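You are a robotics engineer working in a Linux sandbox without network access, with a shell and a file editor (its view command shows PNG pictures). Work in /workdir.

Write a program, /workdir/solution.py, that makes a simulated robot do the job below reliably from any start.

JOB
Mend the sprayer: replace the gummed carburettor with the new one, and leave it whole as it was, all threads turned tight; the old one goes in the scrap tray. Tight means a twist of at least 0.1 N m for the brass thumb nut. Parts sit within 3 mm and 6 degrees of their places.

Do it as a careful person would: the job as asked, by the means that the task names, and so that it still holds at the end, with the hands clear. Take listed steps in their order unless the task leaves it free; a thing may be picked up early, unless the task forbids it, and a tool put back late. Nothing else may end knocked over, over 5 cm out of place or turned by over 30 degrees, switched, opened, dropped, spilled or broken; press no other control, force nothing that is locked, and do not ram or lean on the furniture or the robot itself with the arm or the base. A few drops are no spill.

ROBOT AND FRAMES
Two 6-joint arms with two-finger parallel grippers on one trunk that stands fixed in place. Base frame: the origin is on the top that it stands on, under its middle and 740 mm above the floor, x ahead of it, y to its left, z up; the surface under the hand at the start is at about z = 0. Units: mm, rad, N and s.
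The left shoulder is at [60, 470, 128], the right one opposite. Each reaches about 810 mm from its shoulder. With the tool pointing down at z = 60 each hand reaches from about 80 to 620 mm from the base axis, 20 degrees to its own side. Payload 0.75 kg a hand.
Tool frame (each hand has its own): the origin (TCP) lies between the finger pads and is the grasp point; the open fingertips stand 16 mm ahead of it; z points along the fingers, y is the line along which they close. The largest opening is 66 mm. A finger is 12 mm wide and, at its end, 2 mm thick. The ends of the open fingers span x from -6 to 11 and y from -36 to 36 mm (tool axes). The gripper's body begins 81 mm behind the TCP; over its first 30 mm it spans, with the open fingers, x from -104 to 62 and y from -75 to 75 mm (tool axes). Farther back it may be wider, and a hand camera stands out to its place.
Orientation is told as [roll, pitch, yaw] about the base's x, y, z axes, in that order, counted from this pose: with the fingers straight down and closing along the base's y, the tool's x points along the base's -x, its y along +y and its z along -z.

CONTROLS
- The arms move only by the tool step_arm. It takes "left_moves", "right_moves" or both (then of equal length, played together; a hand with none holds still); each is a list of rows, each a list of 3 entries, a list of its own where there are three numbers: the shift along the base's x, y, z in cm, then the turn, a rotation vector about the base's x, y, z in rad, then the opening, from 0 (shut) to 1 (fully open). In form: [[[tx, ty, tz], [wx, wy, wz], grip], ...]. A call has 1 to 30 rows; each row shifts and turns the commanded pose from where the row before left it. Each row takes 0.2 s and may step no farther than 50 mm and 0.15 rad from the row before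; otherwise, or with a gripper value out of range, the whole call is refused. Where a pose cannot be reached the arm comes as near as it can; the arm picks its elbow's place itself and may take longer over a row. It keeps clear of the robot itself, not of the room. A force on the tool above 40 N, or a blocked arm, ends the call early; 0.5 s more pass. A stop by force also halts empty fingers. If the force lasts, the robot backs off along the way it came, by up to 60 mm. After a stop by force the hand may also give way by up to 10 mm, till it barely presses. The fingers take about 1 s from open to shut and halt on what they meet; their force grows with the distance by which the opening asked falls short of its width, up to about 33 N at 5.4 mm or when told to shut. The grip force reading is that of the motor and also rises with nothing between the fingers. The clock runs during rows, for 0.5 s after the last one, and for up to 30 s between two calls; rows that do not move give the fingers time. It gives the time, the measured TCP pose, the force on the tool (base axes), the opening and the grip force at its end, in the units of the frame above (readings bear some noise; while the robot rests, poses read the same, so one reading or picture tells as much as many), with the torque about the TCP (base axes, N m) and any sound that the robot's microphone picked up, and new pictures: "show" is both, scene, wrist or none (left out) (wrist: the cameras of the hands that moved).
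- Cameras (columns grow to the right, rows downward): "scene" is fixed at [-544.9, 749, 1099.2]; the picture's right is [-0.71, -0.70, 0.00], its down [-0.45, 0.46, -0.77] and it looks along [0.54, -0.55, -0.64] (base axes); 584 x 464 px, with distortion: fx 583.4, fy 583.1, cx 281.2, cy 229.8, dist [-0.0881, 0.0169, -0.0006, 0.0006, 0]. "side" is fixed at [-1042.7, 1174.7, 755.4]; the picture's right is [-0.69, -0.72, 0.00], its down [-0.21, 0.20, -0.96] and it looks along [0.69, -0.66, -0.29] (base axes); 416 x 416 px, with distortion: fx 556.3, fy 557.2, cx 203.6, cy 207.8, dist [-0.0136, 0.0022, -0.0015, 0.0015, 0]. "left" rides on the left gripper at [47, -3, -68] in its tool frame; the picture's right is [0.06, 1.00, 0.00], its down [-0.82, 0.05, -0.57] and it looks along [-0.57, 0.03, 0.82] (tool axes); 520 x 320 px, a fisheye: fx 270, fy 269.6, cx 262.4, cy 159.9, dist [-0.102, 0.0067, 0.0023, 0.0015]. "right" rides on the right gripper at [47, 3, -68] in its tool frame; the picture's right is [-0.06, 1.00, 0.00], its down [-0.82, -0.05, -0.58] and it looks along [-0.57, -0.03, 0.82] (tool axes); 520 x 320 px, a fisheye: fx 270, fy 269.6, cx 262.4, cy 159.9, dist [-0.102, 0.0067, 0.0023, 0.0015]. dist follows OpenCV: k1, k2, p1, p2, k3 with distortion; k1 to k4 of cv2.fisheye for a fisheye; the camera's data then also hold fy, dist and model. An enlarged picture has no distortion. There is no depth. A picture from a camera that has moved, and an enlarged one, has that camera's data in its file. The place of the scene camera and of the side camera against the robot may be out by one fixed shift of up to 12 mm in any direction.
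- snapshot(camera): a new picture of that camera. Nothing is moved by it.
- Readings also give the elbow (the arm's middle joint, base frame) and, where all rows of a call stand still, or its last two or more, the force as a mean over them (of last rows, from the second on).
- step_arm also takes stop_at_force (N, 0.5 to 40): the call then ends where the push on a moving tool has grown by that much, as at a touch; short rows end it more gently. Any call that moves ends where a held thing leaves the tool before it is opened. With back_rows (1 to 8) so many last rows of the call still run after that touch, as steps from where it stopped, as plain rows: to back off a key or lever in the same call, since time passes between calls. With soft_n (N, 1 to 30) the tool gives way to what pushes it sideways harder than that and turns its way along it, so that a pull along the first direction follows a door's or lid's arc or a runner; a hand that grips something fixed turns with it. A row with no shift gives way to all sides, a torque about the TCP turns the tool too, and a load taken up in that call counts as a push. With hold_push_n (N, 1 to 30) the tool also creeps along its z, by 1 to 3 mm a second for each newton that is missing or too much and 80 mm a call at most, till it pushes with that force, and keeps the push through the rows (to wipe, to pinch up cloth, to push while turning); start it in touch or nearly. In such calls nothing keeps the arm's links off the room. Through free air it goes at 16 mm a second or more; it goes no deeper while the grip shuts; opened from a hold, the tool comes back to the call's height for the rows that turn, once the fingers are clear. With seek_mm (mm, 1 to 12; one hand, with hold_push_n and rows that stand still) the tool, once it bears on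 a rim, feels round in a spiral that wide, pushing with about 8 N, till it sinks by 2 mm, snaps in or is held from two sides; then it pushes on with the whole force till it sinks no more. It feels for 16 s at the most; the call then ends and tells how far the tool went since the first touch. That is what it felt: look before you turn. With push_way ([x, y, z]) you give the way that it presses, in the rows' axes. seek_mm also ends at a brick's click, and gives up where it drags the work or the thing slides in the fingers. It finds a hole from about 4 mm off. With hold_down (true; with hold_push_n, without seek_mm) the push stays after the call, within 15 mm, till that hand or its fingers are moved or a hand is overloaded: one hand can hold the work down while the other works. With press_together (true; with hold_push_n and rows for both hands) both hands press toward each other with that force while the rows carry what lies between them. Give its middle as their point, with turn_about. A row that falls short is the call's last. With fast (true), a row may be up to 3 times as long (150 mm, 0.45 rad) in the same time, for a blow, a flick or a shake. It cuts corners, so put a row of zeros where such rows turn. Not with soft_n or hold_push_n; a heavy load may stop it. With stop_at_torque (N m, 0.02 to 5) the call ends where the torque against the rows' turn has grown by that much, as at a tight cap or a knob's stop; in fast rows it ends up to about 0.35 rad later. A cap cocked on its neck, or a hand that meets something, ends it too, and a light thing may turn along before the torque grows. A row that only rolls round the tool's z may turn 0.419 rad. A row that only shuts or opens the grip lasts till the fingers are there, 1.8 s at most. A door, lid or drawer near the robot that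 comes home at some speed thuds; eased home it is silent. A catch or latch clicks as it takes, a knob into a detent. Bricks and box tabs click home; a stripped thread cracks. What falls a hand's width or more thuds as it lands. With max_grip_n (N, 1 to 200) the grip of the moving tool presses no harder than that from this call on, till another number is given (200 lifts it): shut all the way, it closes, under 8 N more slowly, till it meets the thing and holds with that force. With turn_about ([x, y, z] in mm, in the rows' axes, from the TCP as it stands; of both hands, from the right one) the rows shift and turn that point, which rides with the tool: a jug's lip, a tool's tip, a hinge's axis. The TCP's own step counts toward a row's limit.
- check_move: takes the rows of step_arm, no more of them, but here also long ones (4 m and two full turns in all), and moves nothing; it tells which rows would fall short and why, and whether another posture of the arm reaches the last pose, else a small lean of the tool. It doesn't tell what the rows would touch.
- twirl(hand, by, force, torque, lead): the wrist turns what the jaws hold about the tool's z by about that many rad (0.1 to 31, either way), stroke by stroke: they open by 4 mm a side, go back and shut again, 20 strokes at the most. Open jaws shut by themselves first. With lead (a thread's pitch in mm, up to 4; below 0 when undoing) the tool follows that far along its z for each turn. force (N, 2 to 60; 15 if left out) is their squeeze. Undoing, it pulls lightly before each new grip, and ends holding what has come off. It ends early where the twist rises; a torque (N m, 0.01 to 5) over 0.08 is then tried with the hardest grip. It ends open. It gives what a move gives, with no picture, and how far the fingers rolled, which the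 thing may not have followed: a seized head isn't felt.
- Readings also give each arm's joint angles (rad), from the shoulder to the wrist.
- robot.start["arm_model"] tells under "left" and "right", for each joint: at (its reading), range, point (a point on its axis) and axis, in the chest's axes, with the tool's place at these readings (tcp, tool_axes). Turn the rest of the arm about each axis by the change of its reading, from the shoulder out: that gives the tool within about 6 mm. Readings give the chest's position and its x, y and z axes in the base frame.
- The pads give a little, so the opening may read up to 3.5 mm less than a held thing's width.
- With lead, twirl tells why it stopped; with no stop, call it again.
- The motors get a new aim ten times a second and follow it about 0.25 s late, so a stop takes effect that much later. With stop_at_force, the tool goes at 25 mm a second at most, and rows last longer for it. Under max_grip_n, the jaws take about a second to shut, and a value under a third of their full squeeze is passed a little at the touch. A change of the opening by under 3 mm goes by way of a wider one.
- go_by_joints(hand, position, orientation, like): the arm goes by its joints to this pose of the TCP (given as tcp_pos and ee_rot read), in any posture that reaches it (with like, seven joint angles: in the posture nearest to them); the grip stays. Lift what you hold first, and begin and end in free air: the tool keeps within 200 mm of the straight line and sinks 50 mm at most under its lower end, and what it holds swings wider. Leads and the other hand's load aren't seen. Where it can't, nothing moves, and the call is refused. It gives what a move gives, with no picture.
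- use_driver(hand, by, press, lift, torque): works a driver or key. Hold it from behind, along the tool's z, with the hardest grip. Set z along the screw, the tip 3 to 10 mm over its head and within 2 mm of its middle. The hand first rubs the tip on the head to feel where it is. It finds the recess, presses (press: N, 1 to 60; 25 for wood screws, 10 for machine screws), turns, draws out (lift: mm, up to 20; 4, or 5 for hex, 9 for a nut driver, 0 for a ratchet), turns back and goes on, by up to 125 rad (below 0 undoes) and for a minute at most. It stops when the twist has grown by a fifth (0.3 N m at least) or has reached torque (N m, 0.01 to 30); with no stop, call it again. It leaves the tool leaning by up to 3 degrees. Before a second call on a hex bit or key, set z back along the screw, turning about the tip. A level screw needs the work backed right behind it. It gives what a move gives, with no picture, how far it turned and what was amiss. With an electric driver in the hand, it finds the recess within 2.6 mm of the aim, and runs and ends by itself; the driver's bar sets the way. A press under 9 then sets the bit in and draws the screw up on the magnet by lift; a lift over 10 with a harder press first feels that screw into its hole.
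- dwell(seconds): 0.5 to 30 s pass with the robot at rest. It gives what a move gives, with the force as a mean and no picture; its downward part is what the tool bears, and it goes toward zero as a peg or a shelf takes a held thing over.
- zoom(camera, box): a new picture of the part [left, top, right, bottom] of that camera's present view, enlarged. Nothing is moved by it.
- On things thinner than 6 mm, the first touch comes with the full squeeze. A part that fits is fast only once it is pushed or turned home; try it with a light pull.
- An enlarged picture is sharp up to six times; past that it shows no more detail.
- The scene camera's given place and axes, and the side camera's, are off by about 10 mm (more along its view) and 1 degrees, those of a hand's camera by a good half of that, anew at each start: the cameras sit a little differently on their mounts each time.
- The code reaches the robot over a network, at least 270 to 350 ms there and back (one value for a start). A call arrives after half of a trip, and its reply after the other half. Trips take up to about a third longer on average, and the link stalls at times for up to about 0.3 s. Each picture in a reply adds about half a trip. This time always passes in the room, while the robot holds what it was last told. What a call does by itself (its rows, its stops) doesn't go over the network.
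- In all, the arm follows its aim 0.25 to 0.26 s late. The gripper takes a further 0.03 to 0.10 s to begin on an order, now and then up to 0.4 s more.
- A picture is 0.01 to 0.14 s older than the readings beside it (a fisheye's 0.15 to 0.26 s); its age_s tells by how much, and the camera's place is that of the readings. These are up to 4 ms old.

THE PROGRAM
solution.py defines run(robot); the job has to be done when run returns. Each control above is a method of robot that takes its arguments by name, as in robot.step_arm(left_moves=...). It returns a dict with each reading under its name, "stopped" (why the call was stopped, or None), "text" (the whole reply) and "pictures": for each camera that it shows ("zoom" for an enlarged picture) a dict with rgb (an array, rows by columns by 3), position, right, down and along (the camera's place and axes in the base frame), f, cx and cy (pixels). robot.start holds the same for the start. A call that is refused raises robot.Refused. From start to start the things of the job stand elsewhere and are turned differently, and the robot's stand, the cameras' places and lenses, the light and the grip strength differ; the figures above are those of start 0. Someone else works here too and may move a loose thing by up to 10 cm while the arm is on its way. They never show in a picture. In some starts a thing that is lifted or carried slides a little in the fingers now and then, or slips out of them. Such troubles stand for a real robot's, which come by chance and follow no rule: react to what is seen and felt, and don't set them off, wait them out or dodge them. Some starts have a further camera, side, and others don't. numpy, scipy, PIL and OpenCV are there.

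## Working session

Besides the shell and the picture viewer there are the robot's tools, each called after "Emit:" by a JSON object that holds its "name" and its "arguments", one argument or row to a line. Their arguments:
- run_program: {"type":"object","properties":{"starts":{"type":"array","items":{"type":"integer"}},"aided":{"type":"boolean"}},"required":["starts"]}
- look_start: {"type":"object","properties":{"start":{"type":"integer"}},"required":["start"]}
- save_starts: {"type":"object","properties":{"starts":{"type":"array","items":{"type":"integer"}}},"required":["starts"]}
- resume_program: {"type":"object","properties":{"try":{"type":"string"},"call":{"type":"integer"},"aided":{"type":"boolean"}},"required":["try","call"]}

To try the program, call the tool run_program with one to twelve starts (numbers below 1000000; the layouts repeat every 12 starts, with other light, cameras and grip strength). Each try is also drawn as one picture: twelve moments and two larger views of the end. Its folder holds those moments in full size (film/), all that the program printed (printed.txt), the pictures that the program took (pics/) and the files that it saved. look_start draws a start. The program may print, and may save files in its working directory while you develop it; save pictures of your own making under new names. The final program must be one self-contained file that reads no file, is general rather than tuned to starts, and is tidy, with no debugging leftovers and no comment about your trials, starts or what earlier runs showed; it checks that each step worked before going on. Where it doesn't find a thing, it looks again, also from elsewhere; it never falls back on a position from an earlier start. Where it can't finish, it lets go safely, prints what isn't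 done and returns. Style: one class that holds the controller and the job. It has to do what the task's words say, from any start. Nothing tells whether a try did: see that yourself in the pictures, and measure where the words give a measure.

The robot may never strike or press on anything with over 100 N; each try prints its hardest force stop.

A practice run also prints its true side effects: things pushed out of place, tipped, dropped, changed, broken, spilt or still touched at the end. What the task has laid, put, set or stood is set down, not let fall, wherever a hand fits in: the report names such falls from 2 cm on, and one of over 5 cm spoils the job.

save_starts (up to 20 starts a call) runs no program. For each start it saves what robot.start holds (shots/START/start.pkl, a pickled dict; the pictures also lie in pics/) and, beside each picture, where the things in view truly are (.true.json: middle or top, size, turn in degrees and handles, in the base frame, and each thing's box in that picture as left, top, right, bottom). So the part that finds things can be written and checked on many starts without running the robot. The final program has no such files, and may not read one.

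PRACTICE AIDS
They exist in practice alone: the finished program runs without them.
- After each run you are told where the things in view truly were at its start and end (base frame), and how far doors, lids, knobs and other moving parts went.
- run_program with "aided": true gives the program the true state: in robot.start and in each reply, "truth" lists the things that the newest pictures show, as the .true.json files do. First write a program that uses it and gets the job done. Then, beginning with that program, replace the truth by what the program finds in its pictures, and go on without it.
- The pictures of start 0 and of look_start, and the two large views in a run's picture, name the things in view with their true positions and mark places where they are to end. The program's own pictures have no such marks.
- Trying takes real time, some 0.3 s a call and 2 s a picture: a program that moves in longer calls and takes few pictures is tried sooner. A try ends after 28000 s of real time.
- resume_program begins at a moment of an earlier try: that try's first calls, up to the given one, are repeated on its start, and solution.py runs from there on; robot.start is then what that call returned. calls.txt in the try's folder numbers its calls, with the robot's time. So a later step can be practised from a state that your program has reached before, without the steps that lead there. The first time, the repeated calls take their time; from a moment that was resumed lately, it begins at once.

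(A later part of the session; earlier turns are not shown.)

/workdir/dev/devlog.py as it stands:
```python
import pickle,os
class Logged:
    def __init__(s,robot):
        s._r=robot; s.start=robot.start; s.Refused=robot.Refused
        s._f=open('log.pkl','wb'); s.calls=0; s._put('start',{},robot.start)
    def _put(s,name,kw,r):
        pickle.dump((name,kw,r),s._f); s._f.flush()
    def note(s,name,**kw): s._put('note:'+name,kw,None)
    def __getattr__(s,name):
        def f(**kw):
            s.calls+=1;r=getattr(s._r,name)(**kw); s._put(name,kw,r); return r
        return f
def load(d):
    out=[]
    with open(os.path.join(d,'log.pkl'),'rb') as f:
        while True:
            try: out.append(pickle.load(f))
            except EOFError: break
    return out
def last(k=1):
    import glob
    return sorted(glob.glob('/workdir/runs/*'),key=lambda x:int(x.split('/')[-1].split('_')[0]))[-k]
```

```bash
cd /workdir && sed -n 1010,1521p prog.py
```

```text
        self.right_up(hand, spot @ inv(part.T), 10)
        if self.lower(part, spot[2, 3] + max(TIPS - part.T[2, 3], 0)) > 6:
            self.check_hold(part)
        if min(self.height(part), self.tool(hand)[2, 3] - TIPS) > spot[2, 3] + 7.5:
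            self.taken.append(spot)
            if part is self.old:
                self.tray.at = "lost"
            raise RuntimeError(f"something is in the way under the {part.name}")
        self.release(part, "bench")
        self.rise(hand, HOVER + 20)
        if part is self.old:
            self.note_scrapped(hand)

    def note_scrapped(self, hand):
        """Looks whether the old carburettor lies in the tray."""
        if self.in_tray() and not self.stays(self.tray, self.look(hand)):
            self.seek(self.tray)
        if self.in_tray():
            self.old.at = "tray"

    def in_tray(self):
        return (abs(carry(inv(self.tray.T), self.old.T[:3, 3])[:2]) < (52, 42)).all()

    def lower(self, part, z, force=7, touch=True):
        """Lowers a held part to the height z, and on till it bears; tells how far above z it has stopped."""
        hand = part.at
        for _ in range(4):
            before = self.height(part)
            if touch and before > z + 12:
                self.play(hand, steps((0, 0, z + 7 - before), pace=4), stop_at_force=12)
            if not touch or self.height(part) < z + 12:
                self.play(hand, steps((0, 0, z - self.height(part) - 14 * touch), pace=1.3), stop_at_force=force)
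            if self.height(part) < z + 2 or self.height(part) > before - 1:
                break
        return self.height(part) - z

    # ------------------------------------------------------------ choosing grasps, spots and ways

    def obstacles(self, but=None):
        boxes = list(ROBOT)
        if self.main:
            top = 220 if any(nut.at == "engine" for nut in self.nuts) else STUD_TIP
            on = [b for part in self.parts if part.at == "engine" and part is not but for b in placed(part.seat, part.boxes)]
            boxes += placed(self.engine(), ENGINE + on + [box(-30, 30, -18, 18, 0, CARB_Z), box(-25, 25, -3, 3, 0, top)])
        return boxes + [b for thing in self.things if thing.at == "bench" and thing is not but for b in placed(thing.T, thing.boxes)]

    def reaches(self, hand, T):
        q = joints(hand, T)
        q = q - joint_error(q, self.errors(hand))
        return bool((q > LEAST).all() and (q < MOST).all() and q[2] > CRANK + 0.3)

    def eased(self, hand, T):
        """T, leant about the TCP as far as it takes to keep the upper arm off a wall at the bench's end."""
        x, y = unit(T[:2, 3] - shoulder(hand)[:2])
        leant = T
        for _ in range(40):
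            if overhang(joints(hand, leant)) < self.edge[hand]:
                break
            leant = pose(T[:3, 3], twist((0, 0, 0, -0.02 * y, 0.02 * x, 0))[:3, :3] @ leant[:3, :3])
        return leant

    def ceiling(self, hand, T, z):
        """T raised to the height z, or as near to it as the arm gets."""
        while z > T[2, 3] and not self.reaches(hand, self.eased(hand, raised(T, z - T[2, 3]))):
            z -= 6
        return self.eased(hand, raised(T, max(z - T[2, 3], 0)))

    def hover(self, hand, T):
        return self.ceiling(hand, T, T[2, 3] + HOVER)

    def room(self, hand, poses, boxes, opening, load=()):
        """The least gap between the boxes and the arm, with the boxes that it carries, at these poses of the tool."""
        if not all(self.reaches(hand, T) for T in poses):
            return -999.0
        held = np.concatenate([np.zeros((0, 3))] + [skin(b) for b in load])
        balls = [arm_balls(hand, T, opening, joints(hand, T)) for T in poses]
        P = np.concatenate([P for P, _ in balls] + [carry(T, held) for T in poses])
        radii = np.concatenate([r for _, r in balls] + [np.zeros(len(held) * len(poses))])
        wall = self.edge[hand] + 15 + SIDE[hand] * P[:, 1]
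        return (np.minimum(distance(boxes, P), wall) - radii).min()

    def shaft(self, hand, T, boxes, opening, load=()):
        """The room on the way straight down to T."""
        if overhang(joints(hand, T)) > self.edge[hand] + 5:
            return -999.0
        return self.room(hand, [T] + [self.eased(hand, raised(T, dz)) for dz in (25, 50, 80)], boxes, opening, load)

    def best_grasp(self, hand, part, T):
        """The room that the best grasp of the part at T leaves, and that grasp."""
        boxes, here = self.obstacles(part), joints(hand, self.reading(hand))[5]
        rated = []
        for G in part.grasps:
            room = min(self.shaft(hand, T @ G, boxes, part.jaws), ROOM)
            bother = 20 * np.arccos(-G[2, 2]) + 0.3 * abs(joints(hand, T @ G)[5] - here)
            bother += 6 * (part.kind != "nut" and not self.reaches(self.main, self.engine(250) @ G))
            rated.append((room - bother, room, G))
        return max(rated, key=lambda r: r[0])[1:]

    def tray_spot(self, hand, part, held):
        """The room at the best place in the tray for a part held like that, and that place."""
        boxes = self.obstacles(part)
        rated = []
        for x, y in ((0, 0), (14, 0), (-14, 0), (0, 8), (0, -8)):
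            for turn in angles(12):
                spot = self.tray.T @ level(x, y, 4, turn)
                tool = spot @ inv(held)
                room = min(self.shaft(hand, tool, boxes, JAWS, placed(held, part.boxes)), ROOM)
                bother = 0.2 * np.hypot(x, y) + 0.5 * abs(joints(hand, tool)[5] - joints(hand, self.reading(hand))[5])
                rated.append((room - bother, room, spot))
        return max(rated, key=lambda r: r[0])[1:]

    def free_spot(self, part, taker=None):
        """A bare piece of the bench with room to put the held part down, and for the taker to pick it up."""
        hand = part.at
        boxes, held = self.obstacles(), placed(part.T, part.boxes)
        xy = ground(self.engine()[:2, 3], 330, 5)
        other = plan(self.overview, "other", xy, 0)
        size = 2 * int(max(np.linalg.norm(skin(b)[:, :2], axis=1).max() for b in part.boxes) / 5) + 5
        bare, foreign, around = (cv2.blur(np.float32(cells), (n, n), borderType=cv2.BORDER_CONSTANT)[::3, ::3].ravel()
                                 for cells, n in ((other < 0, size), (other > 0.5, size), (other > 0.5, size + 16)))
        xy = xy[::3, ::3].reshape(-1, 2)
        cost = 0.6 * np.linalg.norm(xy - self.engine()[:2, 3], axis=1) + 400 * (1 - bare) + 1500 * around
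        cost += 1e4 * ((bare < 0.5) | (foreign > 0.06) | (xy[:, 0] < 2.5 * size - 40))
        for h in {hand, taker or hand}:
            reach = np.linalg.norm(xy - shoulder(h)[:2], axis=1)
            cost += abs(reach - np.clip(reach, 260, 400)) + 1e4 * ((reach > 580) | (reach < 180))
        near = [(thing.T, 115 if thing is self.tray else 70) for thing in self.things[:-1] if thing.at == "bench"]
        for T, least in near + [(T, 70) for T in self.taken]:
            gap = np.linalg.norm(xy - T[:2, 3], axis=1) - least
            cost += np.maximum(50 - gap, 0) * 2 + 1e4 * (gap < 0)
        here = joints(hand, self.reading(hand))[5]
        best = (0.0, None)
        for i in np.argsort(cost)[:min((cost < 1e4).sum(), 120)]:
            spots = [level(*xy[i], 0, turn) for turn in angles(12)]
            for spot in sorted(spots, key=lambda S: abs(joints(hand, S @ inv(part.T))[5] - here)):
                room = self.shaft(hand, spot @ inv(part.T), boxes, part.jaws, held)
                if taker and room > best[0]:
                    room = min(room, self.best_grasp(taker, part, spot)[0])
                if room > best[0]:
                    best = (room, spot)
                if room >= (ROOM if taker else 1.6 * ROOM):
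                    return spot
        if best[1] is None:
            raise RuntimeError(f"there is no free place for the {part.name}")
        return best[1]

    def way(self, hand, start, goal, cruise, turn, bow):
        """Tool poses that go up to the cruising height, across in an arc that bows sideways, and down to the goal."""
        leans = [rotvec(rz(-heading(T)) @ T[:3, :3] @ DOWN) for T in (start, goal)]
        d = goal[:3, 3] - start[:3, 3]
        aside = bow * unit(np.array([-d[1], d[0], 0]))
        poses = [start]
        for s in np.linspace(0, 1, int(max((np.linalg.norm(d) + 2 * abs(bow)) / 27, abs(turn) / 0.135)) + 2):
            lean = Rotation.from_rotvec(leans[0] * (1 - s) + leans[1] * s).as_matrix()
            T = pose(start[:3, 3] + s * d + np.sin(np.pi * s) * aside, rz(heading(start) + s * turn) @ lean @ DOWN)
            poses.append(self.ceiling(hand, raised(T, min(start[2, 3], goal[2, 3]) - T[2, 3]), max(T[2, 3], cruise)))
        return poses + [goal]

    def travel(self, hand, goal):
        """Takes the hand to the goal by the lowest way that leaves room, with the other hand out of the way."""
        if apart(self.tool(OTHER[hand]), self.home(OTHER[hand])) > 40:
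            self.rest(OTHER[hand])
        self.follow(hand, goal)

    def follow(self, hand, goal):
        start, part = self.tool(hand), self.load(hand)
        boxes, held = self.obstacles(), placed(part.T, part.boxes) if part else ()
        opening = max(self.opening(hand), self.grip[hand] * JAWS)
        need = min(1.3 * ROOM, *(abs(self.room(hand, [T], boxes, opening, held)) for T in (start, goal))) - 2
        a, b = joints(hand, start), joints(hand, goal)
        turn = SIDE[hand] * (b[0] - a[0] - b[5] + a[5])
        turn += wrap(heading(goal) - heading(start) - turn)
        best = (-999.0, None)
        for bow in (0, 60, -60, 130, -130):
            for cruise in (0, 150, 210, 280, 330):
                poses = self.way(hand, start, goal, cruise, turn, bow)
                room = self.room(hand, poses[2:-1], boxes, opening, held)
                best = max(best, (room, poses), key=lambda r: r[0])
                if room >= need:
                    break
            if best[0] >= need:
                break
        if best[0] < min(need, 3):
            raise RuntimeError("there is no free way for the hand")
        read = [self.as_read(hand, T) for T in best[1]]
        self.play(hand, [step for A, B in zip(read, read[1:]) if np.linalg.norm(A - B) > 1e-3
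                         for step in steps(*between(A, B), pace=32)])

    @staticmethod
    def home(hand):
        return downward(300, -410 * SIDE[hand], 325)

    def rest(self, hand):
        self.follow(hand, self.home(hand))

    # ------------------------------------------------------------ moving

    def play(self, hand, moves, **options):
        """Plays shifts and turns, or, for a plain number, sets the jaws; tells whether an asked-for stop ended it."""
        for i in range(0, len(moves), 30):
            rows, told = [], self.told[hand]
            for move in moves[i:i + 30]:
                if np.isscalar(move):
                    self.grip[hand], move = move / JAWS, np.zeros((2, 3))
                rows.append([(move[0] / 10).tolist(), move[1].tolist(), float(self.grip[hand])])
                told = Rotation.from_rotvec(move[1]).as_matrix() @ told
            self.now = self.robot.step_arm(**{hand + "_moves": rows}, **options)
            stopped = self.now["stopped"]
            felt = bool(stopped) and "stop_at_force" in options and "changed by" in stopped
            self.told[hand] = told if felt or not stopped else self.reading(hand)[:3, :3]
            if felt or (stopped and "stop_at_torque" in options and "torque" in stopped):
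                return True
            if stopped and "upper arm" in stopped:
                self.edge[hand] = overhang(joints(hand, self.tool(hand))) - 15
            if stopped:
                raise RuntimeError(stopped)
        return False

    def gap(self, hand, T):
        return between(self.reading(hand), self.as_read(hand, self.eased(hand, T)))

    def go(self, hand, T):
        self.play(hand, steps(*self.gap(hand, T), pace=18))

    def rise(self, hand, z, pace=25):
        here = self.tool(hand)
        lift, turn = between(here, self.ceiling(hand, here, z))
        if lift[2] > 3:
            self.play(hand, steps(lift, turn, pace))

    def right_up(self, hand, T, height):
        """Takes out, on the way down to that height over T, any lean that the tool needs higher up."""
        if np.linalg.norm(between(self.tool(hand), T)[1]) > 0.06:
            self.play(hand, steps(*self.gap(hand, raised(T, height)), pace=3), stop_at_force=12)

    def aim(self, hand, T, within, height=3):
        """Brings the tool to T from above, so that the joints' friction is the same as on the way down that follows."""
        up = np.array([0, 0, 10.0])
        for k in range(8):
            d, w = self.gap(hand, T)
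            near = np.linalg.norm(d[:2]) < within + 0.05 * k and abs(d[2]) < height
            if k and near and np.linalg.norm(w) < 0.015 * (1 + within):
                return
            gain = 1.0 if k < 2 else 0.8
            self.play(hand, steps(gain * d + up, gain * w, 12) + steps(-up, pace=2.5))

    # ------------------------------------------------------------ where the hands are

    def reading(self, hand):
        e = self.now[hand + "_ee_rot"]
        return pose(self.now[hand + "_tcp_pos"], rz(e[2]) @ ry(e[1]) @ rx(e[0]) @ DOWN)

    def opening(self, hand):
        return self.now[hand + "_opening"]

    def errors(self, hand, belief=None):
        belief = self.belief if belief is None else belief
        return belief[:15] if hand == "left" else belief[15:30]

    def tool(self, hand):
        q = joints(hand, self.reading(hand))
        return forward(hand, q + joint_error(q, self.errors(hand)))

    def as_read(self, hand, T):
        true = q = joints(hand, T)
        for _ in range(3):
            q = true - joint_error(q, self.errors(hand))
        return forward(hand, q)

    def eye(self, hand, belief=None):
        return twist(self.errors(hand, belief)[9:]) @ self.mount[hand]

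    def camera(self, view, belief=None):
        q = view.joints + joint_error(view.joints, self.errors(view.hand, belief))
        return forward(view.hand, q) @ self.eye(view.hand, belief)

    def engine(self, z=0.0, belief=None):
        x, y, yaw = (self.belief if belief is None else belief)[30:]
        return level(x, y, z, yaw)

    # ------------------------------------------------------------ seeing

    def find_mount(self, hand, picture):
        """Finds where the hand's camera sits from how it sees the fingers; tells how well they match."""
        view = make_view(picture)
        given = inv(self.reading(hand)) @ view.pose
        shape = finger_shape(self.opening(hand))
        P, D = shape[0].lines[::2, :3], shape[0].lines[::2, 3:]
        _, n = edge_pixels(view, inv(given), P, D)
        s = np.arange(-15, 15.1, 1.5)
        shifts = np.stack(np.meshgrid(s, s, s), -1).reshape(-1, 3)
        grey = cv2.GaussianBlur(view.tone[..., 2], (0, 0), 1.3)
        uv = project(view, carry(inv(given), P - shifts[:, None]))
        score = np.tanh(abs(sample(grey, uv + 2.5 * n) - sample(grey, uv - 2.5 * n)) * 1.5).mean(1)
        fits = []
        for _ in range(4):
            shift = shifts[score.argmax()]
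            score[np.linalg.norm(shifts - shift, axis=1) < 3] = 0
            T = inv(pose(shift) @ given)
            fits.append(fit(view, T, shape, T, sigmas(5, 5, 5, 0.02, 0.02, 0.02)))
        best = max(fits, key=lambda f: f.score)
        self.mount[hand] = inv(best.T)
        return best.score

    def paint(self, camera, view):
        """Gives the view its colours; the bench has the commonest tint between the two arms' feet."""
        uv, seen = lookup(view, ground((120, 0), 400, 8)[:, 32:68], 0)
        tints = sample(view.tone, uv)[seen]
        counts = np.histogram2d(tints[:, 0], tints[:, 1], 120, [[-1.2, 1.2]] * 2)[0]
        self.tints[camera] = self.tints.get(camera, 0) + cv2.GaussianBlur(counts, (0, 0), 1.5)
        view.colours = colours(view, np.array(divmod(self.tints[camera].argmax(), 120)) * 0.02 - 1.19)
        return view

    def look(self, hand, load=True):
        """A new picture of that hand's camera, blind where the fingers and their load are."""
        view = make_view(self.robot.snapshot(camera=hand)["pictures"][hand])
        view.hand, view.joints = hand, joints(hand, self.reading(hand))
        view.pose = self.camera(view)
        view.blind = finger_mask(view, self.eye(hand), self.opening(hand))
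        rows, columns = np.indices(view.blind.shape)
        view.blind |= np.hypot(columns - view.c[0], rows - view.c[1]) > 0.93 * view.f[0]
        part = self.load(hand)
        if part and load:
            view.blind |= covered(view, placed(self.tool(hand) @ part.T, part.boxes))
        return self.paint(hand, view)

    def unmasked(self, views, but=None):
        """The views by the newest belief, blind where they show a known thing other than that one."""
        views = [SimpleNamespace(**{**vars(view), "pose": self.camera(view)}) for view in views]
        for view in views:
            view.blind = view.blind | covered(view, self.obstacles(but))
        return views

    def find(self, thing, views, near, radius):
        """Looks for a thing on the bench by its colours."""
        cell = 8 if thing is self.leaflet else 4 if thing is self.tray else 2.5
        T, score = search(self.unmasked(views, thing), thing.pattern, near[:2, 3], radius, cell, thing.turns)
        if score < 0.3:
            thing.at, thing.T = "lost", near
            return False
        if thing.kind == "shell" and abs(wrap(yaw_of(T) - yaw_of(near))) > np.pi / 2:
            T = T @ level(0, 0, 0, np.pi)
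        thing.at, thing.T = "bench", T
        return True

    def stays(self, tray, view):
        """Whether as much of the tray as the view shows is where it was; if not, it counts as lost."""
        views, xy = self.unmasked([view], tray), tray.T[:2, 3]
        there = search(views, tray.pattern, xy, 13, 4, yaw_of(tray.T) + np.array([-0.13, 0, 0.13]))[1]
        if there < max(0.8 * search(views, tray.pattern, xy, 130, 4, tray.turns)[1], 0.08):
            tray.at = "lost"
        return tray.at == "bench"

    def locate(self, view, shape, where, fixed, least=0.55):
        """Finds shape near where(belief), learns the arm's errors from it and returns its pose, or None.

        Of a thing that is not fixed, only its height and that it lies level tell about the arm.
        """
        def expected(belief):
            return inv(self.camera(view, belief)) @ where(belief)

        T0 = expected(self.belief)
        J = np.array([untwist(inv(T0) @ expected(self.belief + e)) for e in np.eye(33) * 1e-5]).T / 1e-5
        spread = J @ self.spread @ J.T + sigmas(0.4, 0.4, 0.6, 0.006, 0.006, 0.006)
        prior = spread if fixed else spread + sigmas(4, 4, 0, 0, 0, 0.12)
        depth = np.linalg.norm(T0[:3, 3])
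        reach = np.clip(2.5 * np.sqrt(prior[0, 0] + prior[1, 1]) * view.f[0] / depth, 8, 40)
        turn, near = np.sqrt(prior[5, 5]), np.sqrt(prior[2, 2]) / depth
        turns = np.linspace(-2, 2, 2 * min(int(turn / 0.04), 4) + 1) * turn if turn > 0.04 else [0]
        scales = 1 + np.array([-1, 0, 1]) * near if near > 0.03 else [1]
        starts = [T0] + slide(view, T0, shape, int(reach), turns, scales)[:3]
        best = best_fit(view, starts, shape, T0, prior)
        if best.score < least:
            return None
        if not fixed:
            spread = spread + sigmas(100, 100, 0, 0, 0, 3)
        weight = np.linalg.inv(spread + np.linalg.inv(best.information + np.eye(6) * 1e-6))
        self.belief = self.belief + self.spread @ J.T @ np.linalg.solve(spread, untwist(inv(T0) @ best.T))
        self.spread = self.spread - self.spread @ J.T @ weight @ J @ self.spread
        return self.camera(view) @ best.T

    def measure(self, part, view):
        """Finds the exact place of a part that lies on the bench."""
        T = self.locate(view, part.shape(), lambda _: part.T, False)
        if T is not None:
            part.T = lying(part, T)
        return T is not None

    def inspect(self, hand, view=None):
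        """Checks that the engine's top holds the parts that it should, and notes again where it is."""
        on = [part for part in self.parts if part.at == "engine"]
        flat = [part for part in on if part.kind != "nut"]
        top = flat[-1].seat[2, 3] + flat[-1].height if flat else CARB_Z
        shape = flat[-1].shape(-flat[-1].height) if flat else flange_shape(0)
        shape += [solid for nut in self.nuts if nut.at == "engine" for solid in nut.shape(0, nut.seat[0, 3])]
        shape += stud_shape(0, STUD_TIP - top)
        self.spread[30:, 30:] += sigmas(0.3, 0.3, 0.003)
        return self.locate(view or self.look(hand), shape, lambda belief: self.engine(top, belief), True) is not None

    def sits(self, part, within=2):
        """Whether the part is seen that close over its seat."""
        view = self.look(self.main)
        seat = inv(view.pose) @ self.engine() @ part.seat
        spread = sigmas(0.7, 0.7, within, 0.01, 0.01, 0.01)
        best = best_fit(view, [seat @ level(0, 0, z) for z in np.arange(0, within, 3)], part.shape(), seat, spread)
        return best.score > 0.5 and abs((inv(seat) @ best.T)[2, 3]) < within

    def look_around(self, hand, place):
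        """Six pictures in a circle, from over a place."""
        views = []
        out = place[:2, 3] - shoulder(hand)[:2]
        turns = np.linspace(-2.6, 2.6, 6) * (1 if joints(hand, self.reading(hand))[5] * SIDE[hand] > 0 else -1)
        self.travel(hand, downward(*place[:3, 3], np.arctan2(out[1], out[0]) + turns[0]))
        views.append(self.look(hand))
        for turn in np.diff(turns):
            self.play(hand, self.roll(hand, -turn))
            views.append(self.look(hand))
        return views

    def lookout(self, hand, T, short=0.0):
        """A pose high over T, or as near to that as the hand gets at this height."""
        out = T[:2, 3] - shoulder(hand)[:2]
        xy = shoulder(hand)[:2] + unit(out) * np.clip(np.linalg.norm(out) - short, 310, 435)
        return downward(*xy, 315, np.arctan2(out[1], out[0]))

    def find_engine(self, hand, guess):
        self.travel(hand, self.lookout(hand, guess, 50))
        view = self.look(hand)
        T, score = search([view], ENGINE_TOP, guess[:2, 3], 130, 2.5, angles(24, np.pi))
        if score < 0.35:
            return False
        if self.main is None:
            self.belief[30:] = *T[:2, 3], yaw_of(T)
            self.spread[30:, 30:] = sigmas(25, 25, 0.15)
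        if not self.inspect(hand, view):
            return False
        self.overview.append(view)
        return True

    def guesses(self):
        """Places where the engine may stand: by the fixed cameras, then by the hands' own."""
        middle = np.array([200.0, 0.0])
        views = [self.paint(camera, make_view(picture))
                 for camera, picture in self.robot.start["pictures"].items() if camera not in SIDE]
        found = [search([view], ENGINE_FAR, middle, 400, 6, angles(24)) for view in views]
        yield from (T for T, _ in sorted(found, key=lambda f: -f[1]))
        for hand in SIDE:
            for view in self.look_around(hand, self.lookout(hand, level(*middle, 0))):
                T, score = search([view], ENGINE_TOP, middle, 300, 2.5, angles(24, np.pi))
                if score > 0.35:
                    yield T

    def survey(self):
        """Finds the engine with both hands' cameras, then looks round the bench from above it."""
        if self.main is None:
            for hand in SIDE:
                self.find_mount(hand, self.robot.start["pictures"][hand])
            for guess in self.guesses():
                if self.find_engine("left" if guess[1, 3] < 0 else "right", guess):
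                    break
            else:
                raise RuntimeError("the engine is not found")
            self.main = "left" if self.engine()[1, 3] > 0 else "right"
        if not self.find_engine(self.main, self.engine()):
            raise RuntimeError("the engine is not seen again")
        views = self.look_around(self.main, self.lookout(self.main, self.engine()))
        for view in views:
            self.inspect(self.main, view)
        for view in views:
            view.pose = self.camera(view)
        self.belief[32] = yaw_of(search(views, COWL, self.engine()[:2, 3], 6, 3, self.belief[32] + angles(2))[0])
        views += self.overview[:2]
        for thing in (self.leaflet, self.tray, self.new):
            self.find(thing, views, self.engine(), 450)
        self.overview = self.unmasked(views)
        for hand in SIDE:
            self.find_edge(hand)
        for thing in (self.tray, self.new):
            if thing.at == "lost":
                self.seek(thing)

    def find_edge(self, hand):
        """Notes how far the bench goes on beyond that arm's foot."""
        ys = np.arange(FOOT, 665, 6)
        xy = np.stack(np.meshgrid(np.arange(170, 330, 8.0), -SIDE[hand] * ys), -1)
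        bare = plan(self.overview, "other", xy, 0).mean(1) < -0.3
        self.edge[hand] = ys[max(np.cumprod(bare).sum() - 7, 0)]

    def on_studs(self, part):
        """Looks whether a part that was lost over the engine has come down on the studs."""
        if apart(part.T, self.engine()) > 60:
            return False
        hand = self.main
        self.travel(hand, self.wound(self.engine(262), 0))
        part.at = "engine"
        if not (self.inspect(hand) and self.sits(part, THREAD + 2 if part.kind == "nut" else 2)):
            part.at = "lost"
        return part.at == "engine"

    def seek(self, thing):
        """Looks for a lost thing: on its seat, round its last place, then all over the bench."""
        if any(thing is part for part in self.parts) and self.on_studs(thing):
            return
        nearer = min(SIDE, key=lambda h: np.linalg.norm(thing.T[:2, 3] - shoulder(h)[:2]))
        for hand, place, radius in ((nearer, thing.T, 200), (self.main, self.engine(), 450), (OTHER[self.main], self.engine(), 450)):
            if self.find(thing, self.look_around(hand, self.lookout(hand, place)), thing.T, radius):
                return
        raise RuntimeError(f"the {thing.name} is not found")


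def run(robot):
    Mechanic(robot).work()
```

```bash
cd /workdir && cat dev/dbg2.py
```

```text
import pickle,os,sys,time,numpy as np,cv2
sys.path.insert(0,'/workdir');sys.path.insert(0,'/workdir/dev')
import prog
from prog import *
from devlog import Logged
np.set_printoptions(precision=1,suppress=True,linewidth=220)
def ang(T):return np.degrees(Rotation.from_matrix(T[:3,:3]@DOWN).as_euler('xyz'))
def xyy(T):return np.r_[T[:3,3],np.degrees(yaw_of(T))]
class Log:
    f=None;n=0;dir='fits';fits=[]
def log(*a):
    print(*a,file=Log.f or sys.stdout,flush=True)
_fit=prog.fit
def fit_(view,T,shape,prior,spread,*a):
    r=_fit(view,T,shape,prior,spread,*a);Log.fits.append((view,shape,prior,r));return r
prog.fit=fit_
_search=prog.search
def search_(views,pattern,centre,radius,cell,turns):
    t=time.time();T,s=_search(views,pattern,centre,radius,cell,turns);log('    search',len(views),pattern[0][0],'%.2f'%s,xyy(T),'%.1fs'%(time.time()-t));return T,s
prog.search=search_
def draw(tag):
    if not Log.fits:return
    view,shape,prior,b=max(Log.fits,key=lambda f:f[3].score-.004*f[3].doubt);Log.fits=[]
    x=untwist(inv(prior)@b.T)
    log('    fit',Log.n,tag,'%.2f'%b.score,'doubt %.1f'%b.doubt,x[:3],np.degrees(x[3:]))
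    if Log.dir:
        im=cv2.resize(view.rgb,None,fx=2,fy=2,interpolation=cv2.INTER_CUBIC)
        P,_=outline(view,b.T,shape)
        for p in (project(view,carry(b.T,P))+.5)*2-.5:cv2.circle(im,(int(round(p[0])),int(round(p[1]))),1,(0,255,0),-1)
        os.makedirs(Log.dir,exist_ok=True);cv2.imwrite('%s/%03d_%s.jpg'%(Log.dir,Log.n,tag.replace(' ','_')),im[...,::-1])
    Log.n+=1
class Dbg(Mechanic):
    first=0;last=99
    def play(s,h,moves,**o):
        f=sys._getframe(1).f_code.co_name
        if f in('go','rise'):f=sys._getframe(2).f_code.co_name+'.'+f
        try:return Mechanic.play(s,h,moves,**o)
        finally:
            r=s.now;T=s.tool(h)
            log('%3d t=%.0f %s %s n=%d'%(s.robot.calls,r['t'],h[0],f,len(moves)),T[:3,3],ang(T),'F',np.array(r[h+'_force']),'Mz',r[h+'_ft_torque'][2],'o',r[h+'_opening'],'g',r[h+'_grip_force'],(r['stopped'] or '')[11:75],*[l for l in r['text'].split('\n') if not l.startswith(('left','right','chest','t:','stopped'))])
    def jobs(s):return Mechanic.jobs(s)[s.first:s.last]
    def persist(s,what,*a):
        names=[j[0] for j in Mechanic.jobs(s)]
        if what in names and hasattr(s.robot,'_r'):
            pickle.dump({k:v for k,v in vars(s).items() if k not in('robot','first','last')},open('ck%d.pkl'%names.index(what),'wb'))
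        log('==',what,'calls',s.robot.calls,'t=%.0f'%s.now['t'],'real %.0f'%(time.time()-s.t0))
        return Mechanic.persist(s,what,*a)
    def recover(s):
        log('RECOVER',[(p.name,p.at) for p in s.things]);Mechanic.recover(s)
for name in('locate','check_hold','sits','find_mount'):
    def wrapm(name):
        def f(s,*a,**k):
            Log.fits=[];tag=name if name!='locate' else sys._getframe(1).f_code.co_name
            try:return getattr(Mechanic,name)(s,*a,**k)
            finally:
                draw(tag)
                if name=='check_hold':log('      held',a[0].T[:3,3],ang(a[0].T))
        return f
    setattr(Dbg,name,wrapm(name))
def main(robot,ck=None,first=0,last=99,cls=Dbg,calls=0):
    Log.f=open('trace.txt','w');Log.n=0
    m=cls(Logged(robot));m.first,m.last=first,last;m.robot.calls=calls
    if ck:
        vars(m).update(pickle.load(open(ck,'rb')))
        if 't' in robot.start:m.now=robot.start
    m.t0=time.time()
    m.work();log('END real %.0f'%(time.time()-m.t0))
    return m
```

```bash
cd /workdir && cp prog.py dev/prog_v4.py && nproc && free -g | head -2
```

```text
2
               total        used        free      shared  buff/cache   available
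Mem:               3           0           3           0           0           3
```

Emit:
{"name": "run_program", "arguments": {
  "starts": [240,241,242,243,244,245,246,247,248,249,250,251]
}}

```text
start 240: the program ran to its end; ended at 1029 s after 463 calls; force stops 0; side effects: none; picture: runs/027_start240/film.png
truly, at the start (base frame, mm): new carburettor middle [179.0, -92.0, 15.0], turned -15.0 degrees; cream filter housing middle [145.0, 60.0, 178.0], turned -90.0 degrees; black filter cover middle [145.0, 60.0, 194.0], turned -90.0 degrees; brass thumb nut middle [145.0, 82.0, 211.0], turned -90.0 degrees; brass thumb nut middle [145.0, 38.0, 211.0], turned -90.0 degrees; gummed carburettor middle [141.0, 60.0, 157.0], turned -90.0 degrees; scrap tray top [37.0, -207.0, 4.0], turned 124.0 degrees; carburettor leaflet middle [435.0, 63.0, 133.0], turned -80.0 degrees; scrap tray middle [37.0, -207.0, 12.0], turned 124.0 degrees
truly, at the end (base frame, mm): new carburettor middle [141.0, 61.0, 157.0], turned -91.0 degrees; cream filter housing middle [145.0, 60.0, 178.0], turned -90.0 degrees; yellow filter foam middle [144.0, 60.0, 186.0], turned -91.0 degrees; black filter cover middle [145.0, 61.0, 194.0], turned -90.0 degrees; brass thumb nut middle [145.0, 82.0, 211.0], turned -17.0 degrees; brass thumb nut middle [145.0, 38.0, 211.0], turned -146.0 degrees; gummed carburettor middle [24.0, -204.0, 19.0], turned -89.0 degrees; scrap tray top [37.0, -207.0, 4.0], turned 124.0 degrees; carburettor leaflet middle [435.0, 63.0, 133.0], turned -80.0 degrees
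The sprayer is mended.

start 241: the program ran to its end; ended at 953 s after 427 calls; force stops 0; side effects: none; picture: runs/027_start241/film.png
truly, at the start (base frame, mm): new carburettor middle [126.0, -248.0, 15.0], turned -90.0 degrees; cream filter housing middle [145.0, 60.0, 178.0], turned -90.0 degrees; black filter cover middle [145.0, 60.0, 194.0], turned -90.0 degrees; brass thumb nut middle [145.0, 82.0, 211.0], turned -90.0 degrees; brass thumb nut middle [145.0, 38.0, 211.0], turned -90.0 degrees; gummed carburettor middle [141.0, 60.0, 157.0], turned -90.0 degrees; scrap tray top [181.0, -116.0, 4.0], turned 171.0 degrees; carburettor leaflet middle [408.0, -5.0, 133.0], turned -80.0 degrees; scrap tray middle [181.0, -116.0, 12.0], turned 171.0 degrees
truly, at the end (base frame, mm): new carburettor middle [140.0, 61.0, 157.0], turned -90.0 degrees; cream filter housing middle [145.0, 61.0, 178.0], turned -88.0 degrees; yellow filter foam middle [146.0, 62.0, 186.0], turned -88.0 degrees; black filter cover middle [145.0, 61.0, 194.0], turned -88.0 degrees; brass thumb nut middle [145.0, 82.0, 211.0], turned -73.0 degrees; brass thumb nut middle [145.0, 38.0, 211.0], turned 121.0 degrees; gummed carburettor middle [185.0, -118.0, 19.0], turned -159.0 degrees; scrap tray top [181.0, -116.0, 4.0], turned 171.0 degrees
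The sprayer is mended.

start 242: the program ran to its end; ended at 960 s after 427 calls; force stops 0; side effects: none; picture: runs/027_start242/film.png
truly, at the start (base frame, mm): new carburettor middle [205.0, -102.0, 15.0], turned -6.0 degrees; cream filter housing middle [145.0, 60.0, 178.0], turned -90.0 degrees; black filter cover middle [145.0, 60.0, 194.0], turned -90.0 degrees; brass thumb nut middle [145.0, 82.0, 211.0], turned -90.0 degrees; brass thumb nut middle [145.0, 38.0, 211.0], turned -90.0 degrees; gummed carburettor middle [141.0, 60.0, 157.0], turned -90.0 degrees; scrap tray top [13.0, -211.0, 4.0], turned 110.0 degrees
truly, at the end (base frame, mm): new carburettor middle [140.0, 61.0, 157.0], turned -91.0 degrees; cream filter housing middle [145.0, 61.0, 178.0], turned -90.0 degrees; yellow filter foam middle [145.0, 61.0, 186.0], turned -90.0 degrees; black filter cover middle [145.0, 61.0, 194.0], turned -90.0 degrees; brass thumb nut middle [145.0, 82.0, 211.0], turned -29.0 degrees; brass thumb nut middle [145.0, 38.0, 211.0], turned 157.0 degrees; gummed carburettor middle [3.0, -205.0, 19.0], turned -103.0 degrees; scrap tray top [13.0, -211.0, 4.0], turned 110.0 degrees
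The sprayer is mended.

start 243: the program ran to its end; ended at 958 s after 433 calls; force stops 0; side effects: none; picture: runs/027_start243/film.png
truly, at the start (base frame, mm): new carburettor middle [257.0, 176.0, 15.0], turned -119.0 degrees; cream filter housing middle [155.0, 40.0, 178.0], turned 90.0 degrees; black filter cover middle [155.0, 40.0, 194.0], turned 90.0 degrees; brass thumb nut middle [155.0, 18.0, 211.0], turned 90.0 degrees; brass thumb nut middle [155.0, 62.0, 211.0], turned 90.0 degrees; gummed carburettor middle [159.0, 40.0, 157.0], turned 90.0 degrees; scrap tray top [235.0, 390.0, 4.0], turned 90.0 degrees; scrap tray middle [235.0, 390.0, 12.0], turned 90.0 degrees
truly, at the end (base frame, mm): new carburettor middle [159.0, 41.0, 157.0], turned 89.0 degrees; cream filter housing middle [154.0, 41.0, 178.0], turned 91.0 degrees; yellow filter foam middle [155.0, 39.0, 186.0], turned 92.0 degrees; black filter cover middle [155.0, 40.0, 194.0], turned 92.0 degrees; brass thumb nut middle [155.0, 18.0, 211.0], turned 99.0 degrees; brass thumb nut middle [155.0, 62.0, 211.0], turned -119.0 degrees; gummed carburettor middle [239.0, 373.0, 19.0], turned 119.0 degrees; scrap tray top [235.0, 390.0, 4.0], turned 90.0 degrees; scrap tray middle [235.0, 390.0, 12.0], turned 90.0 degrees
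Trying to fit the new carburettor: the new carburettor has left the fingers
The sprayer is mended.

start 244: the program ran to its end; ended at 598 s after 305 calls; force stops 0; side effects: none; picture: runs/027_start244/film.png
truly, at the start (base frame, mm): new carburettor middle [208.0, -155.0, 16.0], turned -162.0 degrees; cream filter housing middle [145.0, -40.0, 178.0], turned -90.0 degrees; black filter cover middle [145.0, -40.0, 194.0], turned -90.0 degrees; brass thumb nut middle [145.0, -18.0, 211.0], turned -90.0 degrees; brass thumb nut middle [145.0, -62.0, 211.0], turned -90.0 degrees; gummed carburettor middle [140.0, -40.0, 157.0], turned -90.0 degrees; scrap tray top [39.0, -201.0, 4.0], turned -112.0 degrees
truly, at the end (base frame, mm): new carburettor middle [140.0, -41.0, 157.0], turned -90.0 degrees; cream filter housing middle [144.0, -41.0, 178.0], turned -90.0 degrees; yellow filter foam middle [145.0, -41.0, 187.0], turned -90.0 degrees; black filter cover middle [427.0, -210.0, 10.0], turned -149.0 degrees; brass thumb nut middle [323.0, -221.0, 8.0], turned -43.0 degrees; brass thumb nut middle [218.0, -280.0, 8.0], turned -5.0 degrees; gummed carburettor middle [29.0, -198.0, 19.0], turned -81.0 degrees; scrap tray top [39.0, -201.0, 4.0], turned -112.0 degrees; carburettor leaflet middle [402.0, 81.0, 133.0], turned -85.0 degrees
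Trying to refit the filter cover: there is no room for a hand at the filter cover
Trying to refit the filter cover: there is no room for a hand at the filter cover
Trying to refit the filter cover: there is no room for a hand at the filter cover
Trying to refit the filter cover: there is no room for a hand at the filter cover
Trying to refit the filter cover: there is no room for a hand at the filter cover
Trying to refit the filter cover: there is no room for a hand at the filter cover
Not done: refit the filter cover; tighten the first nut; tighten the second nut

start 245: the program ran to its end; ended at 935 s after 420 calls; force stops 0; side effects: none; picture: runs/027_start245/film.png
truly, at the start (base frame, mm): new carburettor middle [-3.0, -147.0, 15.0], turned -36.0 degrees; cream filter housing middle [145.0, -40.0, 178.0], turned -90.0 degrees; black filter cover middle [145.0, -40.0, 194.0], turned -90.0 degrees; brass thumb nut middle [145.0, -18.0, 211.0], turned -90.0 degrees; brass thumb nut middle [145.0, -62.0, 211.0], turned -90.0 degrees; gummed carburettor middle [140.0, -40.0, 157.0], turned -90.0 degrees; scrap tray top [142.0, -291.0, 4.0], turned -101.0 degrees; scrap tray middle [142.0, -291.0, 12.0], turned -101.0 degrees
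truly, at the end (base frame, mm): new carburettor middle [140.0, -41.0, 157.0], turned -90.0 degrees; cream filter housing middle [145.0, -41.0, 178.0], turned -88.0 degrees; black filter cover middle [145.0, -41.0, 194.0], turned -88.0 degrees; brass thumb nut middle [145.0, -18.0, 211.0], turned -40.0 degrees; brass thumb nut middle [145.0, -62.0, 211.0], turned -8.0 degrees; gummed carburettor middle [140.0, -282.0, 19.0], turned -105.0 degrees; scrap tray top [142.0, -291.0, 4.0], turned -101.0 degrees; scrap tray middle [142.0, -291.0, 12.0], turned -101.0 degrees
The sprayer is mended.

start 246: the program ran to its end; ended at 966 s after 440 calls; force stops 0; side effects: none; picture: runs/027_start246/film.png
truly, at the start (base frame, mm): new carburettor middle [302.0, -26.0, 15.0], turned -3.0 degrees; cream filter housing middle [155.0, 40.0, 178.0], turned 90.0 degrees; black filter cover middle [155.0, 40.0, 194.0], turned 90.0 degrees; brass thumb nut middle [155.0, 18.0, 211.0], turned 90.0 degrees; brass thumb nut middle [155.0, 62.0, 211.0], turned 90.0 degrees; gummed carburettor middle [159.0, 40.0, 157.0], turned 90.0 degrees; scrap tray top [230.0, 286.0, 4.0], turned 75.0 degrees; scrap tray middle [230.0, 286.0, 12.0], turned 75.0 degrees
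truly, at the end (base frame, mm): new carburettor middle [159.0, 41.0, 157.0], turned 89.0 degrees; cream filter housing middle [155.0, 40.0, 178.0], turned 91.0 degrees; yellow filter foam middle [156.0, 40.0, 186.0], turned 91.0 degrees; black filter cover middle [155.0, 41.0, 194.0], turned 91.0 degrees; brass thumb nut middle [155.0, 18.0, 211.0], turned 4.0 degrees; brass thumb nut middle [155.0, 62.0, 211.0], turned 161.0 degrees; gummed carburettor middle [232.0, 283.0, 19.0], turned 106.0 degrees; scrap tray top [230.0, 286.0, 4.0], turned 75.0 degrees; scrap tray middle [230.0, 286.0, 12.0], turned 75.0 degrees
The sprayer is mended.

start 247: the program ran to its end; ended at 927 s after 390 calls; force stops 0; side effects: none; picture: runs/027_start247/film.png
truly, at the start (base frame, mm): new carburettor middle [160.0, -203.0, 15.0], turned 27.0 degrees; cream filter housing middle [145.0, -40.0, 178.0], turned -90.0 degrees; yellow filter foam middle [145.0, -40.0, 186.0], turned -90.0 degrees; black filter cover middle [145.0, -40.0, 194.0], turned -90.0 degrees; brass thumb nut middle [145.0, -18.0, 211.0], turned -90.0 degrees; brass thumb nut middle [145.0, -62.0, 211.0], turned -90.0 degrees; gummed carburettor middle [140.0, -40.0, 157.0], turned -90.0 degrees; scrap tray top [28.0, -171.0, 4.0], turned 6.0 degrees
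truly, at the end (base frame, mm): new carburettor middle [140.0, -41.0, 157.0], turned -91.0 degrees; cream filter housing middle [146.0, -41.0, 178.0], turned -90.0 degrees; yellow filter foam middle [145.0, -41.0, 186.0], turned -90.0 degrees; black filter cover middle [145.0, -41.0, 194.0], turned -88.0 degrees; brass thumb nut middle [145.0, -18.0, 211.0], turned 92.0 degrees; brass thumb nut middle [145.0, -62.0, 211.0], turned 134.0 degrees; gummed carburettor middle [29.0, -171.0, 19.0], turned -143.0 degrees; scrap tray top [28.0, -171.0, 4.0], turned 6.0 degrees
The sprayer is mended.

start 248: the program ran to its end; ended at 974 s after 428 calls; force stops 0; side effects: none; picture: runs/027_start248/film.png
truly, at the start (base frame, mm): new carburettor middle [224.0, -113.0, 15.0], turned -107.0 degrees; cream filter housing middle [145.0, 60.0, 178.0], turned -90.0 degrees; yellow filter foam middle [145.0, 60.0, 186.0], turned -90.0 degrees; black filter cover middle [145.0, 60.0, 194.0], turned -90.0 degrees; brass thumb nut middle [145.0, 82.0, 211.0], turned -90.0 degrees; brass thumb nut middle [145.0, 38.0, 211.0], turned -90.0 degrees; gummed carburettor middle [141.0, 60.0, 157.0], turned -90.0 degrees; scrap tray top [16.0, -196.0, 4.0], turned 179.0 degrees
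truly, at the end (base frame, mm): new carburettor middle [140.0, 61.0, 157.0], turned -90.0 degrees; cream filter housing middle [145.0, 61.0, 178.0], turned -88.0 degrees; yellow filter foam middle [146.0, 62.0, 186.0], turned -89.0 degrees; black filter cover middle [145.0, 61.0, 194.0], turned -88.0 degrees; brass thumb nut middle [145.0, 82.0, 211.0], turned -21.0 degrees; brass thumb nut middle [145.0, 38.0, 211.0], turned 126.0 degrees; gummed carburettor middle [6.0, -196.0, 19.0], turned -149.0 degrees; scrap tray top [16.0, -196.0, 4.0], turned 179.0 degrees; carburettor leaflet middle [410.0, -68.0, 133.0], turned -81.0 degrees
The sprayer is mended.

start 249: the program ran to its end; ended at 903 s after 429 calls; force stops 0; side effects: none; picture: runs/027_start249/film.png
truly, at the start (base frame, mm): new carburettor middle [277.0, 192.0, 15.0], turned -44.0 degrees; cream filter housing middle [155.0, 40.0, 178.0], turned 90.0 degrees; black filter cover middle [155.0, 40.0, 194.0], turned 90.0 degrees; brass thumb nut middle [155.0, 18.0, 211.0], turned 90.0 degrees; brass thumb nut middle [155.0, 62.0, 211.0], turned 90.0 degrees; gummed carburettor middle [159.0, 40.0, 157.0], turned 90.0 degrees; scrap tray top [235.0, 390.0, 4.0], turned 90.0 degrees; scrap tray middle [235.0, 390.0, 12.0], turned 90.0 degrees
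truly, at the end (base frame, mm): new carburettor middle [159.0, 41.0, 157.0], turned 91.0 degrees; cream filter housing middle [154.0, 41.0, 178.0], turned 89.0 degrees; yellow filter foam middle [156.0, 40.0, 186.0], turned 90.0 degrees; black filter cover middle [155.0, 41.0, 194.0], turned 91.0 degrees; brass thumb nut middle [155.0, 18.0, 211.0], turned 164.0 degrees; brass thumb nut middle [155.0, 62.0, 211.0], turned -169.0 degrees; gummed carburettor middle [248.0, 387.0, 19.0], turned 121.0 degrees; scrap tray top [235.0, 390.0, 4.0], turned 90.0 degrees; scrap tray middle [235.0, 390.0, 12.0], turned 90.0 degrees
The sprayer is mended.

start 250: the program ran to its end; ended at 944 s after 417 calls; force stops 0; side effects: none; picture: runs/027_start250/film.png
truly, at the start (base frame, mm): new carburettor middle [38.0, 120.0, 15.0], turned -140.0 degrees; cream filter housing middle [145.0, 60.0, 178.0], turned -90.0 degrees; yellow filter foam middle [145.0, 60.0, 186.0], turned -90.0 degrees; black filter cover middle [145.0, 60.0, 194.0], turned -90.0 degrees; brass thumb nut middle [145.0, 82.0, 211.0], turned -90.0 degrees; brass thumb nut middle [145.0, 38.0, 211.0], turned -90.0 degrees; gummed carburettor middle [141.0, 60.0, 157.0], turned -90.0 degrees; scrap tray top [44.0, -165.0, 4.0], turned 147.0 degrees; carburettor leaflet middle [351.0, 72.0, 133.0], turned -89.0 degrees
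truly, at the end (base frame, mm): new carburettor middle [140.0, 61.0, 157.0], turned -91.0 degrees; cream filter housing middle [145.0, 61.0, 178.0], turned -89.0 degrees; yellow filter foam middle [146.0, 61.0, 186.0], turned -88.0 degrees; black filter cover middle [145.0, 61.0, 194.0], turned -89.0 degrees; brass thumb nut middle [145.0, 82.0, 211.0], turned 64.0 degrees; brass thumb nut middle [145.0, 38.0, 211.0], turned 2.0 degrees; gummed carburettor middle [44.0, -160.0, 19.0], turned 122.0 degrees; scrap tray top [44.0, -165.0, 4.0], turned 147.0 degrees; carburettor leaflet middle [351.0, 72.0, 133.0], turned -89.0 degrees
The sprayer is mended.

start 251: the program ran to its end; ended at 894 s after 399 calls; force stops 0; side effects: none; picture: runs/027_start251/film.png
truly, at the start (base frame, mm): new carburettor middle [222.0, -207.0, 15.0], turned -18.0 degrees; cream filter housing middle [145.0, -40.0, 178.0], turned -90.0 degrees; yellow filter foam middle [145.0, -40.0, 186.0], turned -90.0 degrees; black filter cover middle [145.0, -40.0, 194.0], turned -90.0 degrees; brass thumb nut middle [145.0, -18.0, 211.0], turned -90.0 degrees; brass thumb nut middle [145.0, -62.0, 211.0], turned -90.0 degrees; gummed carburettor middle [140.0, -40.0, 157.0], turned -90.0 degrees; scrap tray top [19.0, -224.0, 4.0], turned -179.0 degrees
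truly, at the end (base frame, mm): new carburettor middle [140.0, -41.0, 157.0], turned -90.0 degrees; cream filter housing middle [145.0, -41.0, 178.0], turned -88.0 degrees; yellow filter foam middle [144.0, -41.0, 186.0], turned -88.0 degrees; black filter cover middle [145.0, -41.0, 194.0], turned -88.0 degrees; brass thumb nut middle [145.0, -18.0, 211.0], turned -102.0 degrees; brass thumb nut middle [145.0, -62.0, 211.0], turned -41.0 degrees; gummed carburettor middle [16.0, -229.0, 19.0], turned -29.0 degrees; scrap tray top [19.0, -224.0, 4.0], turned -179.0 degrees; carburettor leaflet middle [439.0, 86.0, 133.0], turned -109.0 degrees
The sprayer is mended.
```

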